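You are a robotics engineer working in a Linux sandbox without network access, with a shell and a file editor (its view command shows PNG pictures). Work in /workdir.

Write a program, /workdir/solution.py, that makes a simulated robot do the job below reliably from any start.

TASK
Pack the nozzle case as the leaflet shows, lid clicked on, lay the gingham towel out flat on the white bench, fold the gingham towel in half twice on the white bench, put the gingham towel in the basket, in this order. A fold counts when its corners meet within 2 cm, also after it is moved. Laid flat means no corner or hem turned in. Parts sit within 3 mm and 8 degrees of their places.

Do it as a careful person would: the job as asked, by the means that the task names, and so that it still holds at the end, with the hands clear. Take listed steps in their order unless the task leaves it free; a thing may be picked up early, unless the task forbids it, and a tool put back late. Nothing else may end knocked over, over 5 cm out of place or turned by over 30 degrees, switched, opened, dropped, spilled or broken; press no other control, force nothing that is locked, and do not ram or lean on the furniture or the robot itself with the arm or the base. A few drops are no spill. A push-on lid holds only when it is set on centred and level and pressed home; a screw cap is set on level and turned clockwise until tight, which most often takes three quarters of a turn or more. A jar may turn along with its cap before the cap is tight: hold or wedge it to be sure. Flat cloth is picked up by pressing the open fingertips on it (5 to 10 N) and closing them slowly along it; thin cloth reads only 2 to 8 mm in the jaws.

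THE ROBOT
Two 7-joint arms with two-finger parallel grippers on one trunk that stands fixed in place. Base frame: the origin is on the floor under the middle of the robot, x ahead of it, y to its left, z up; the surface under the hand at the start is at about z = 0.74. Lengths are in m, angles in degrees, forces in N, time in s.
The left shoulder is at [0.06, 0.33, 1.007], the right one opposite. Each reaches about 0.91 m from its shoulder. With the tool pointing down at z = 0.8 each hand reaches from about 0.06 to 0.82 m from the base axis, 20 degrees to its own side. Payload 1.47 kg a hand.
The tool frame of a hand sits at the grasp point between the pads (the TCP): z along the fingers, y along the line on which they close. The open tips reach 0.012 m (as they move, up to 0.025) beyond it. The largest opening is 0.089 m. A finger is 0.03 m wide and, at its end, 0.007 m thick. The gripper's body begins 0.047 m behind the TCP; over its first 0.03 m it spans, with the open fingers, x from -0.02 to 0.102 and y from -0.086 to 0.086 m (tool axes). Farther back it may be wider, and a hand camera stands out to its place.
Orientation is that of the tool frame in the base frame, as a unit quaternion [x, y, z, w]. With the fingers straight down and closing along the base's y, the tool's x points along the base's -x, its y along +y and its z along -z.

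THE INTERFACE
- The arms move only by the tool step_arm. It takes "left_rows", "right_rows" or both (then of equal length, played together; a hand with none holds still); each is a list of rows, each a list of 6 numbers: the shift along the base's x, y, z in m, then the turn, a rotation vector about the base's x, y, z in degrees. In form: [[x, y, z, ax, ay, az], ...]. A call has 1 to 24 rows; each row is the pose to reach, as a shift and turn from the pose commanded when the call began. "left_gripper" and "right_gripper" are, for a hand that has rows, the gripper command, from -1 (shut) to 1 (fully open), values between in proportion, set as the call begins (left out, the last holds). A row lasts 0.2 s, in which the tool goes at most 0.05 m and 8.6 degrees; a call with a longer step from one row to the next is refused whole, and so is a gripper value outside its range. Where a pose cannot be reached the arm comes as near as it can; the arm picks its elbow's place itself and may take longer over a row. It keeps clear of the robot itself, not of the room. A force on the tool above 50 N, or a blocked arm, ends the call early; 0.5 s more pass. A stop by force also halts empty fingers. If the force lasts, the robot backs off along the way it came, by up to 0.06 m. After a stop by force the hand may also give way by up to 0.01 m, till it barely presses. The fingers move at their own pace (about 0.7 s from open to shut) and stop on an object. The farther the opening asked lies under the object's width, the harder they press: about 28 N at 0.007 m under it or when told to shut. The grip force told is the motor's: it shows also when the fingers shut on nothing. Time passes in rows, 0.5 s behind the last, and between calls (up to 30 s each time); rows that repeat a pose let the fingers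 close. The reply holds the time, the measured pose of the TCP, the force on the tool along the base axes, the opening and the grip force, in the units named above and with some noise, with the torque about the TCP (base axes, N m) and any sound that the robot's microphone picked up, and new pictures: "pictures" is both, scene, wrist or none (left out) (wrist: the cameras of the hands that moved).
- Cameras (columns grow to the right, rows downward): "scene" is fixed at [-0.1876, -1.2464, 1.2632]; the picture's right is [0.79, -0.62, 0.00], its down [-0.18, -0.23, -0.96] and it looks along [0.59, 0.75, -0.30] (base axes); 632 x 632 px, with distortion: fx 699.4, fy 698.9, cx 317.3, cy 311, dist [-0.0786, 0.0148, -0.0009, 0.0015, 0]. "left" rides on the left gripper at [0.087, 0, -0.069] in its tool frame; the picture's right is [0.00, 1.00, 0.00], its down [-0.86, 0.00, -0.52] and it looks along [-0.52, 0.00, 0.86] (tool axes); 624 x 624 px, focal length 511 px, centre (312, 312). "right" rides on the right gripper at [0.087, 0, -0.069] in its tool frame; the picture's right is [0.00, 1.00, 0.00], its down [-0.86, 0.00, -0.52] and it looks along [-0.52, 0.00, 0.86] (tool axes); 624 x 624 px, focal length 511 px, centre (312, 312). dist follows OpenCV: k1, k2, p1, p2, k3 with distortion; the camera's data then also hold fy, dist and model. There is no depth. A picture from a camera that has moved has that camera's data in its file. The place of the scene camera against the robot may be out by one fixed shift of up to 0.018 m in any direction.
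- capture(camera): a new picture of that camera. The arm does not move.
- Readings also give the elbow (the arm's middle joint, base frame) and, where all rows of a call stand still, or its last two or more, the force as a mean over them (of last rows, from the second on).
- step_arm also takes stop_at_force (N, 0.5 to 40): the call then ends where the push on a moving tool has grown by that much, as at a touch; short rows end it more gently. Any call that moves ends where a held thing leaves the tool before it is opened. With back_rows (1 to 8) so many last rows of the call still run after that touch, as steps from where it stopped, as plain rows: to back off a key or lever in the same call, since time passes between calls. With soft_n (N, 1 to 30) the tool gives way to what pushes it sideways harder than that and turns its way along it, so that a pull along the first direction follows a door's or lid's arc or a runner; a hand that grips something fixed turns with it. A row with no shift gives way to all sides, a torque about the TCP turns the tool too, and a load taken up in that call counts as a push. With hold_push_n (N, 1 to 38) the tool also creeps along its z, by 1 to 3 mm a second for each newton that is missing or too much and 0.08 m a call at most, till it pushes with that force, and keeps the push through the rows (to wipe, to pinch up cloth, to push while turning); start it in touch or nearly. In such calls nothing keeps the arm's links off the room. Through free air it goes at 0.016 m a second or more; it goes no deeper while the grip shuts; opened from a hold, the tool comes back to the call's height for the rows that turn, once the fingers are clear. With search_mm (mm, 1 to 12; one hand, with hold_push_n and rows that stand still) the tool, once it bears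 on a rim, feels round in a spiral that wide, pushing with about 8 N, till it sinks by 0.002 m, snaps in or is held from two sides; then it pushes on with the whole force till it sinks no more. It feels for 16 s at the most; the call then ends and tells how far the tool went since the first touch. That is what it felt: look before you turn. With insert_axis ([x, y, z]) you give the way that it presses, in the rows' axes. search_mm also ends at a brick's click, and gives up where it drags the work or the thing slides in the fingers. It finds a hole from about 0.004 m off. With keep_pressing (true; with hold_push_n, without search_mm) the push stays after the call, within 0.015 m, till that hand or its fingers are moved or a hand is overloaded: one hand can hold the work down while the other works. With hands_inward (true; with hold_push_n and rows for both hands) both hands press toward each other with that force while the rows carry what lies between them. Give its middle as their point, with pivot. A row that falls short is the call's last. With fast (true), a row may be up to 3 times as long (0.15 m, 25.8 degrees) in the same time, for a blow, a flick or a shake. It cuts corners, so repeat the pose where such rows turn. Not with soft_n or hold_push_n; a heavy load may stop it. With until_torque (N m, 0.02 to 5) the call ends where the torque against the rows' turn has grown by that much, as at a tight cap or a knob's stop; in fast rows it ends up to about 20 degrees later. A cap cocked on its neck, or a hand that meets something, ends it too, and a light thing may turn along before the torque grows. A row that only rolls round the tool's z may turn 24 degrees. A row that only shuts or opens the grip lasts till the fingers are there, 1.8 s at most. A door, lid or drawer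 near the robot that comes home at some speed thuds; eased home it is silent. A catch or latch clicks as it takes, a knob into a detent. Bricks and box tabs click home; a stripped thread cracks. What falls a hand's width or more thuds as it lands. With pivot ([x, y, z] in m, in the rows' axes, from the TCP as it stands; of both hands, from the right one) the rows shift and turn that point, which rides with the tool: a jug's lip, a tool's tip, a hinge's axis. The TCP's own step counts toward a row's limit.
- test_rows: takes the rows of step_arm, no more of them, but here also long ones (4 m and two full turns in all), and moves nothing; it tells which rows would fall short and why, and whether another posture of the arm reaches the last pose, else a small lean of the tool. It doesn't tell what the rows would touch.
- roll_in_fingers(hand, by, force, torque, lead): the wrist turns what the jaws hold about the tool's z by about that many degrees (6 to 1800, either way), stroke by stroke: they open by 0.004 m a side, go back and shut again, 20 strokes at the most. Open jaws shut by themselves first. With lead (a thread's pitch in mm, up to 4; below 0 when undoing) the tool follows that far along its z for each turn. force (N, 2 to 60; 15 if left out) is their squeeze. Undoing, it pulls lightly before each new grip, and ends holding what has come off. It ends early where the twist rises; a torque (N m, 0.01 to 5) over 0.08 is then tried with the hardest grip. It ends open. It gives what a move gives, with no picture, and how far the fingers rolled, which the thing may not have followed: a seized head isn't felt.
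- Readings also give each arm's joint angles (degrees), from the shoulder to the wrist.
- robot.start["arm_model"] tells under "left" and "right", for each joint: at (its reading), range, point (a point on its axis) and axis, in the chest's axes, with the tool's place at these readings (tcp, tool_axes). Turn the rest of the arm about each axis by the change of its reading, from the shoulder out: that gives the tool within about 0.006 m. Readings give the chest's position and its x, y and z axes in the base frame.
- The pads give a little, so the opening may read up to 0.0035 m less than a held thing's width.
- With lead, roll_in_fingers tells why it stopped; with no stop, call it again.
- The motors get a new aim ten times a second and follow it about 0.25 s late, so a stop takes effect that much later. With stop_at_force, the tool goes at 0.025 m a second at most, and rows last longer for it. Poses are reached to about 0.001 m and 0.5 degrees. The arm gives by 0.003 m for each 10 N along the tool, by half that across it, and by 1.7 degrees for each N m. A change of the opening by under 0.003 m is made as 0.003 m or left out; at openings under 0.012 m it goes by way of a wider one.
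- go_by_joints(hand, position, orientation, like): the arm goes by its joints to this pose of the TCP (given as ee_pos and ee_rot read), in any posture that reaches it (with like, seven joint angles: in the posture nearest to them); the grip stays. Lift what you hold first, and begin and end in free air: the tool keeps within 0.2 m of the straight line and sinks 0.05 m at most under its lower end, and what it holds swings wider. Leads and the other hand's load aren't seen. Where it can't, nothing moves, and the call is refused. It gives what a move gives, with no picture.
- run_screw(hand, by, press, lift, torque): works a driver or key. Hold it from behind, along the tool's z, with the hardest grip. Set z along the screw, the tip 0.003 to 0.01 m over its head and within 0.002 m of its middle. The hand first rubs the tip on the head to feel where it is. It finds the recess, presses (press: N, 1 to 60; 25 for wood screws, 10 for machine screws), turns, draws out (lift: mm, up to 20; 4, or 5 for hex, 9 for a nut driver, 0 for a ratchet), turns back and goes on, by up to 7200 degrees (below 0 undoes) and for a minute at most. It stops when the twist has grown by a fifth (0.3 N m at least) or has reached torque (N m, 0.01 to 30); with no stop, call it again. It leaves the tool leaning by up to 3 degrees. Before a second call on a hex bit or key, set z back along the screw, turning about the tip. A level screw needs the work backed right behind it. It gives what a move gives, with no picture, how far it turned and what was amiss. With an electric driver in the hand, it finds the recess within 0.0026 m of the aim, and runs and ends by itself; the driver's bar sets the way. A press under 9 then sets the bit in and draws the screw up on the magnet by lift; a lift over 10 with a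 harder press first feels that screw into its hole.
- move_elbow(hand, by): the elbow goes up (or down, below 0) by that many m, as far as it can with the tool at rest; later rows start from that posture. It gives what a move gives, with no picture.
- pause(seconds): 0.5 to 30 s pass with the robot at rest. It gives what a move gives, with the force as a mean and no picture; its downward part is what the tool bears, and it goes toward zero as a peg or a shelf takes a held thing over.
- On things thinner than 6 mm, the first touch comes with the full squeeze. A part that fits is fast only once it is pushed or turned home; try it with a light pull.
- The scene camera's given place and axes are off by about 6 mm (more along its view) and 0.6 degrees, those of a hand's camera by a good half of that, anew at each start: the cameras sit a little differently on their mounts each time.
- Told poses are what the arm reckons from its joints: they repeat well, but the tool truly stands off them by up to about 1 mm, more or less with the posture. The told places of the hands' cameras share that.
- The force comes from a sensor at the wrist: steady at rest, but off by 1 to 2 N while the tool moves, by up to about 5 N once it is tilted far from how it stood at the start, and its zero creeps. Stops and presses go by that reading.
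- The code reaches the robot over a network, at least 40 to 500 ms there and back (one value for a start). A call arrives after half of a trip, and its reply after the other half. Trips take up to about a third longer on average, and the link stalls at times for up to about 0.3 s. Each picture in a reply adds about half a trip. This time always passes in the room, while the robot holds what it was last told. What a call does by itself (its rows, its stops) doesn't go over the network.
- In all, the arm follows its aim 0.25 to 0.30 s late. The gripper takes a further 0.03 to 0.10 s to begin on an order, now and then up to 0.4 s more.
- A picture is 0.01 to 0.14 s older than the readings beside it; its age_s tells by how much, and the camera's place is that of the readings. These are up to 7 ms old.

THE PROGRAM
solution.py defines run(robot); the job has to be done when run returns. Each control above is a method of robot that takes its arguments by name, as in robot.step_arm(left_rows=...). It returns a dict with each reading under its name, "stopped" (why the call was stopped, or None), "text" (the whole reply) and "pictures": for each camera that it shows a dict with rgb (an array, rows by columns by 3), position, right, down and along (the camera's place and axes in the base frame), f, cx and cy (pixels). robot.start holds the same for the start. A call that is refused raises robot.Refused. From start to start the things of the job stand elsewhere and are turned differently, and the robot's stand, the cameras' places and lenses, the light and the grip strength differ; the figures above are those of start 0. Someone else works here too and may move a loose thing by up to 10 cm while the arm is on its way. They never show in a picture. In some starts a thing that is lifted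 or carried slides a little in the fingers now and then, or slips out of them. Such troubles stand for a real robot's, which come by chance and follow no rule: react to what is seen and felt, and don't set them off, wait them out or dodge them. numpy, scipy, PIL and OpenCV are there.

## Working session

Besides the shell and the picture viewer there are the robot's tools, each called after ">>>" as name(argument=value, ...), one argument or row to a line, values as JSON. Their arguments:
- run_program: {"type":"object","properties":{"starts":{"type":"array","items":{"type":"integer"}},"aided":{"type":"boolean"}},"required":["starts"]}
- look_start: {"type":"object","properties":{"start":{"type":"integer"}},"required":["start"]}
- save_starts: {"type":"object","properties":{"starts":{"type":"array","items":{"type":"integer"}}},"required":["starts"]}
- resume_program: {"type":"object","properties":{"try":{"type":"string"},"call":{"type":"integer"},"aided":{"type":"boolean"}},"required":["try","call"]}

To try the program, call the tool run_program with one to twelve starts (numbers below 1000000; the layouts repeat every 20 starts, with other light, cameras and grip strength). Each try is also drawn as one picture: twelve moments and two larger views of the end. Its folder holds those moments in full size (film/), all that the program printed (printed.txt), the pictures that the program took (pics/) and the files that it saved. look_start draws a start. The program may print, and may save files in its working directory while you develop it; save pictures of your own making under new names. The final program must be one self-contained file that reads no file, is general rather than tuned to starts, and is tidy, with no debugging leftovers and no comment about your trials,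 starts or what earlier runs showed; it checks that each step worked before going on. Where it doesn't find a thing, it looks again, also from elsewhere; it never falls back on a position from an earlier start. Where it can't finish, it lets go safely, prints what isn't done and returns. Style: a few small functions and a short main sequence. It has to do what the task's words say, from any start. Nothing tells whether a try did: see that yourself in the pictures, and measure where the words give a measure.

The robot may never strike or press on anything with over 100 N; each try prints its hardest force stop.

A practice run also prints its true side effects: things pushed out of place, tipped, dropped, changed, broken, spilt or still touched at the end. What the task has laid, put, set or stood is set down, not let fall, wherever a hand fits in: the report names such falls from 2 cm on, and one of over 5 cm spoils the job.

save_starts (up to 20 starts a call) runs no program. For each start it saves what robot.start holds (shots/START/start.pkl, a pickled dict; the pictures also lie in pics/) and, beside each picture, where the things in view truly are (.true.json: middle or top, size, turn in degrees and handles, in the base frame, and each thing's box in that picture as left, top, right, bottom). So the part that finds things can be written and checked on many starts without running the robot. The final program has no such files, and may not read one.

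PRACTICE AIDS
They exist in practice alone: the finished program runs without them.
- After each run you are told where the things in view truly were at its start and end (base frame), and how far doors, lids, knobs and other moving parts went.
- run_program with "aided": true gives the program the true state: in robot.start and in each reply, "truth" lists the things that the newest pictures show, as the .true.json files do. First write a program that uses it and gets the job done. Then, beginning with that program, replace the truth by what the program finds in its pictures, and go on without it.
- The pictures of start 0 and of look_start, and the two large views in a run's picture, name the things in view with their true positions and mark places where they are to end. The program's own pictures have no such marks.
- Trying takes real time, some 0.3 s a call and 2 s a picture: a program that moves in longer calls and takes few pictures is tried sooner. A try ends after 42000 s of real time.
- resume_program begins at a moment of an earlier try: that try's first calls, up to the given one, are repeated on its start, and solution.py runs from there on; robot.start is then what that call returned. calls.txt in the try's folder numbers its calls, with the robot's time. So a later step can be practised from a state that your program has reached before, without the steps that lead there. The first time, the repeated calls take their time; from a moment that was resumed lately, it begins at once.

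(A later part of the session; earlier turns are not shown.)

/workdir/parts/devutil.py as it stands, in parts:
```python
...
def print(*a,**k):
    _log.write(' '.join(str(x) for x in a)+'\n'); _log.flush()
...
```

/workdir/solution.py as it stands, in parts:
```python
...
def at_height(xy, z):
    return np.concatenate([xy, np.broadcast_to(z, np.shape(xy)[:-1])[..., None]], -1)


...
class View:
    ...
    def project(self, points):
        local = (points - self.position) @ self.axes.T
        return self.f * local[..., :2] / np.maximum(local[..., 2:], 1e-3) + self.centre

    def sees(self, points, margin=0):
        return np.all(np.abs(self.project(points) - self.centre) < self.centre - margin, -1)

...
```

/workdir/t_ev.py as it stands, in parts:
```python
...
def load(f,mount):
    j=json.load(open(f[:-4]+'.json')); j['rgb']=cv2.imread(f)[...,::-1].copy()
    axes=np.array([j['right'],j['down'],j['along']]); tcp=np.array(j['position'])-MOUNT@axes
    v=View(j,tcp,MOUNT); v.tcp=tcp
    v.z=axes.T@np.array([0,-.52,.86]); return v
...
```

View /workdir/v/b.png

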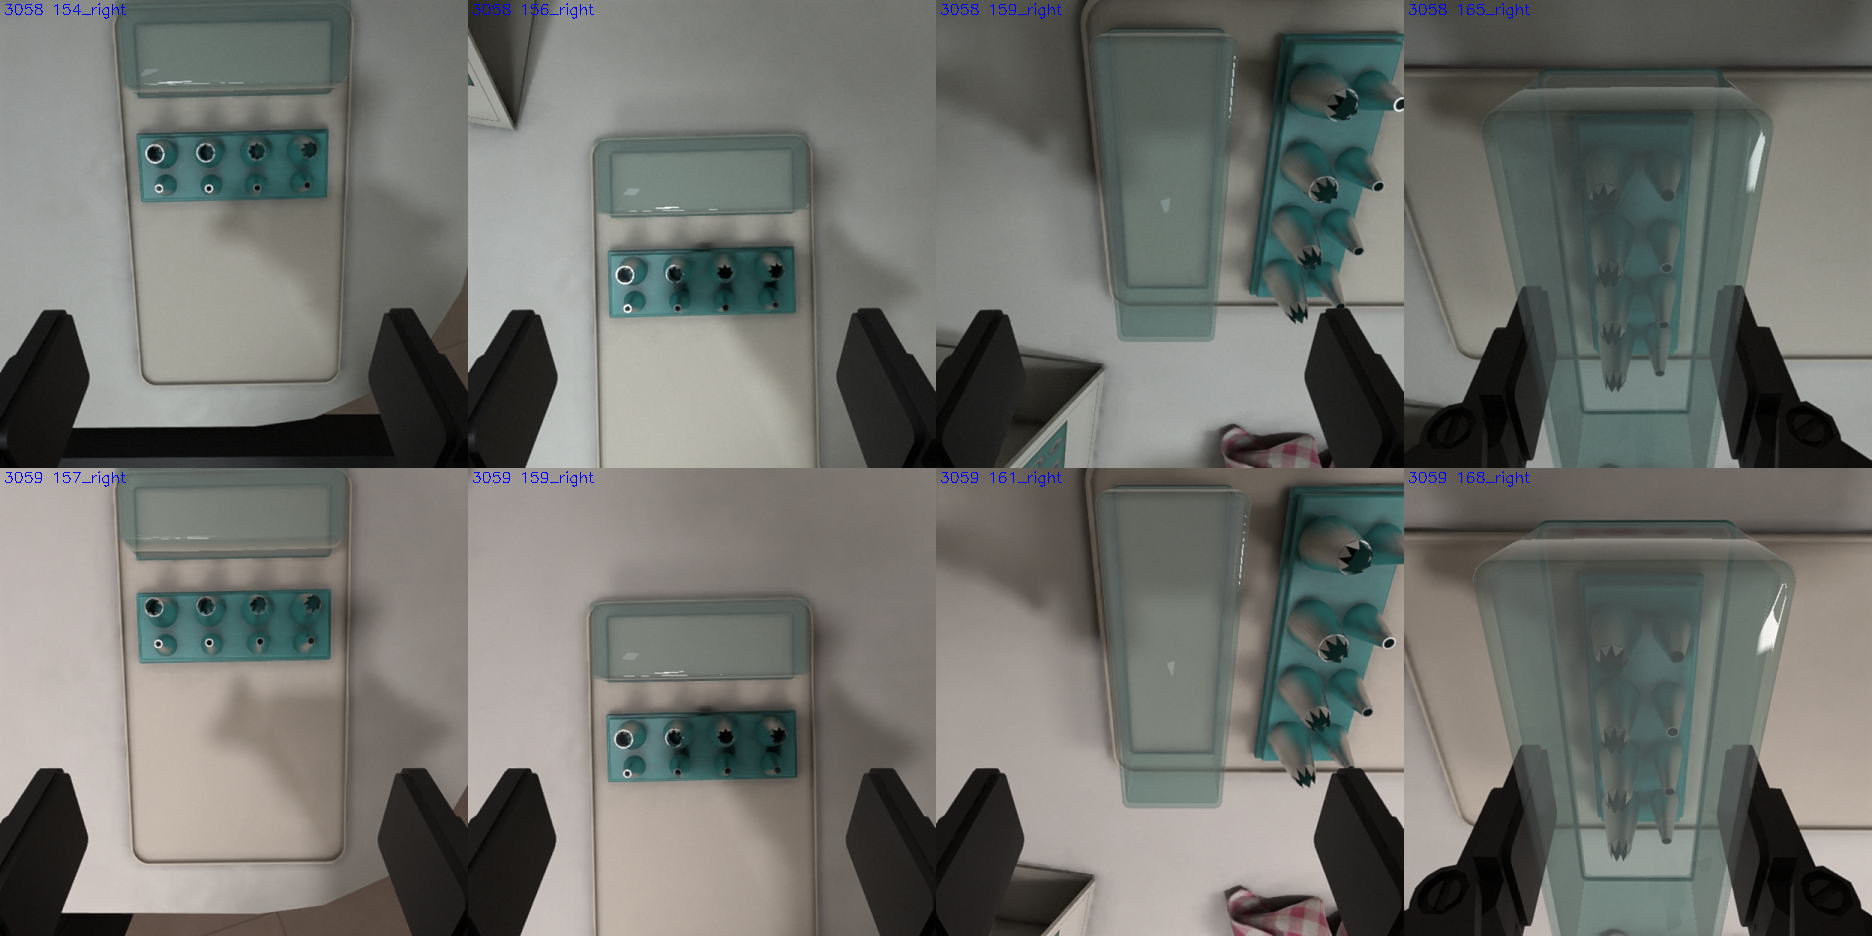

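View /workdir/runs/149_start3063/film.png

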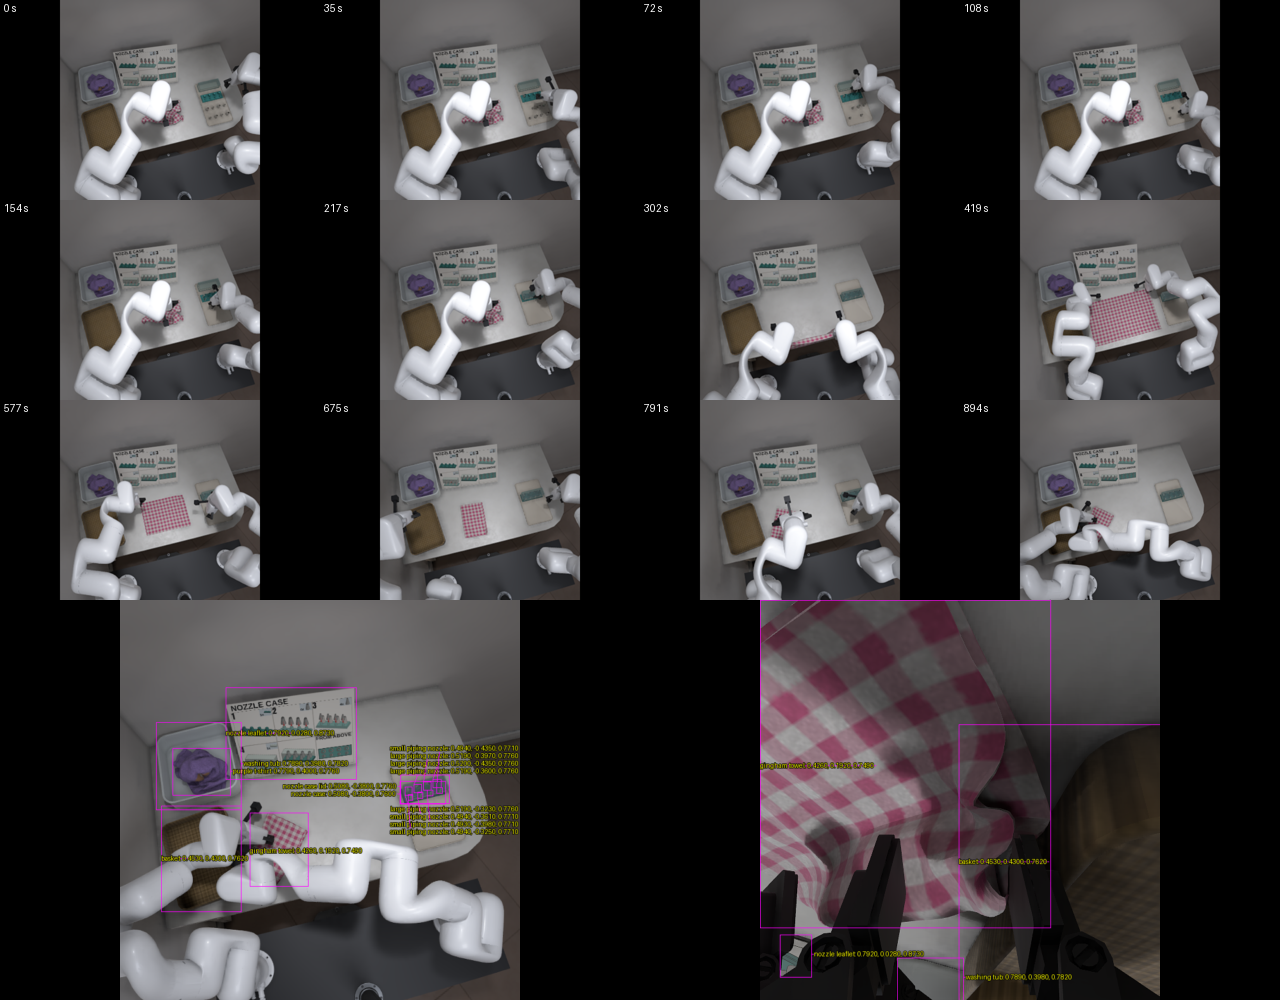

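View /workdir/runs/149_start3058/film.png

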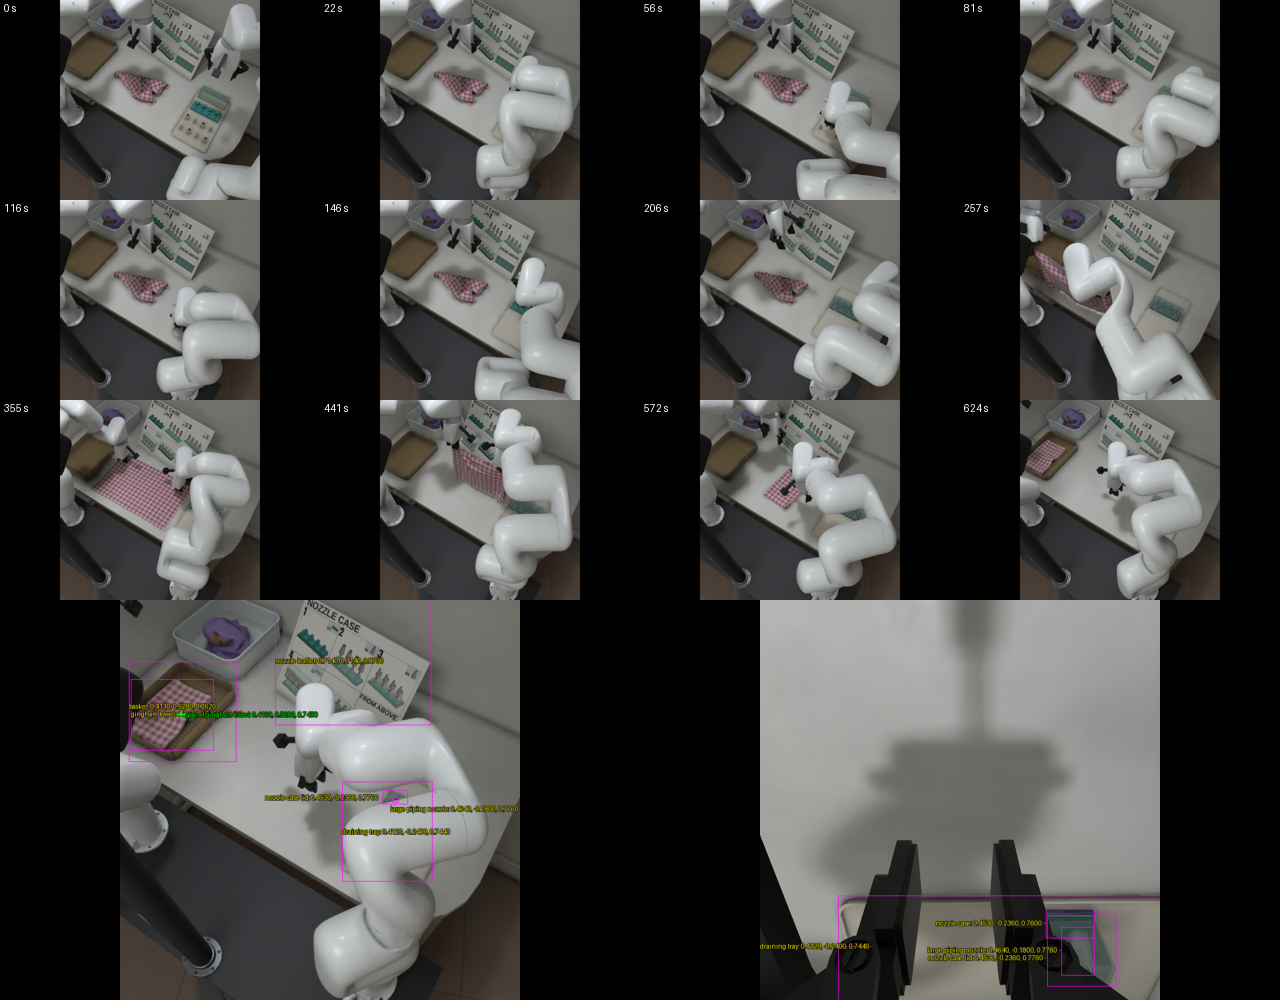

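```bash
cd /workdir; cmp solution.py runs/149_start3058/solution.py && echo same; grep -n -i "open(\|truth\|debug\|start [0-9]\|trial" solution.py; grep -c "print(" solution.py; cat > t_cs.py <<'E'
exec(open('t_ev.py').read().split('ims=[]')[0])
rows=[]
for s,c in ((3058,[.453,-.236]),(3059,[.506,-.281])):
    ims=[]
    for f in sorted(glob.glob(f'runs/149_start{s}/pics/*_[lr]*.png')):
        if int(f.split('/')[-1][:3])<178: continue
        v=load(f,0); P=at_height(np.array(c)+np.array([[0,.07],[0,-.07]]),.77)
        if v.sees(P,0).all():
            pts=at_height(np.array(c)+np.mgrid[60:-60:-.4,110:-110:-.4].transpose(1,2,0)/1000,.775)
            im=cv2.remap(v.rgb,np.float32(v.project(pts)),None,cv2.INTER_CUBIC)[...,::-1].clip(0,255).astype('uint8').copy(); cv2.putText(im,'%d %s'%(s,f.split('/')[-1]),(3,14),0,.5,(255,0,0),1); ims.append(im)
    print(s,len(ims)); ims=(ims+[np.zeros((300,550,3),'uint8')]*3)[:3]; rows.append(np.hstack(ims))
cv2.imwrite('v/a.png',np.vstack(rows))
E
python3 t_cs.py
```

```text
same
2
3058 0
3059 0
```

View /workdir/v/a.png

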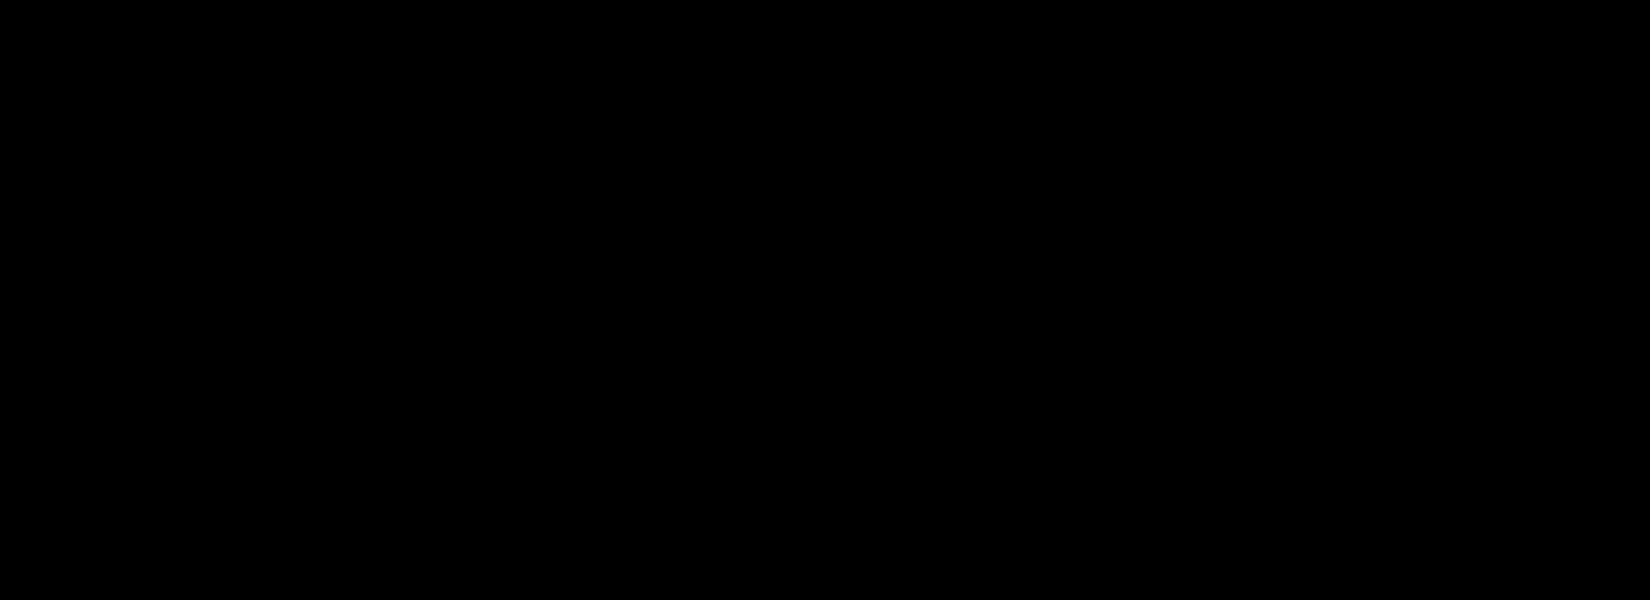

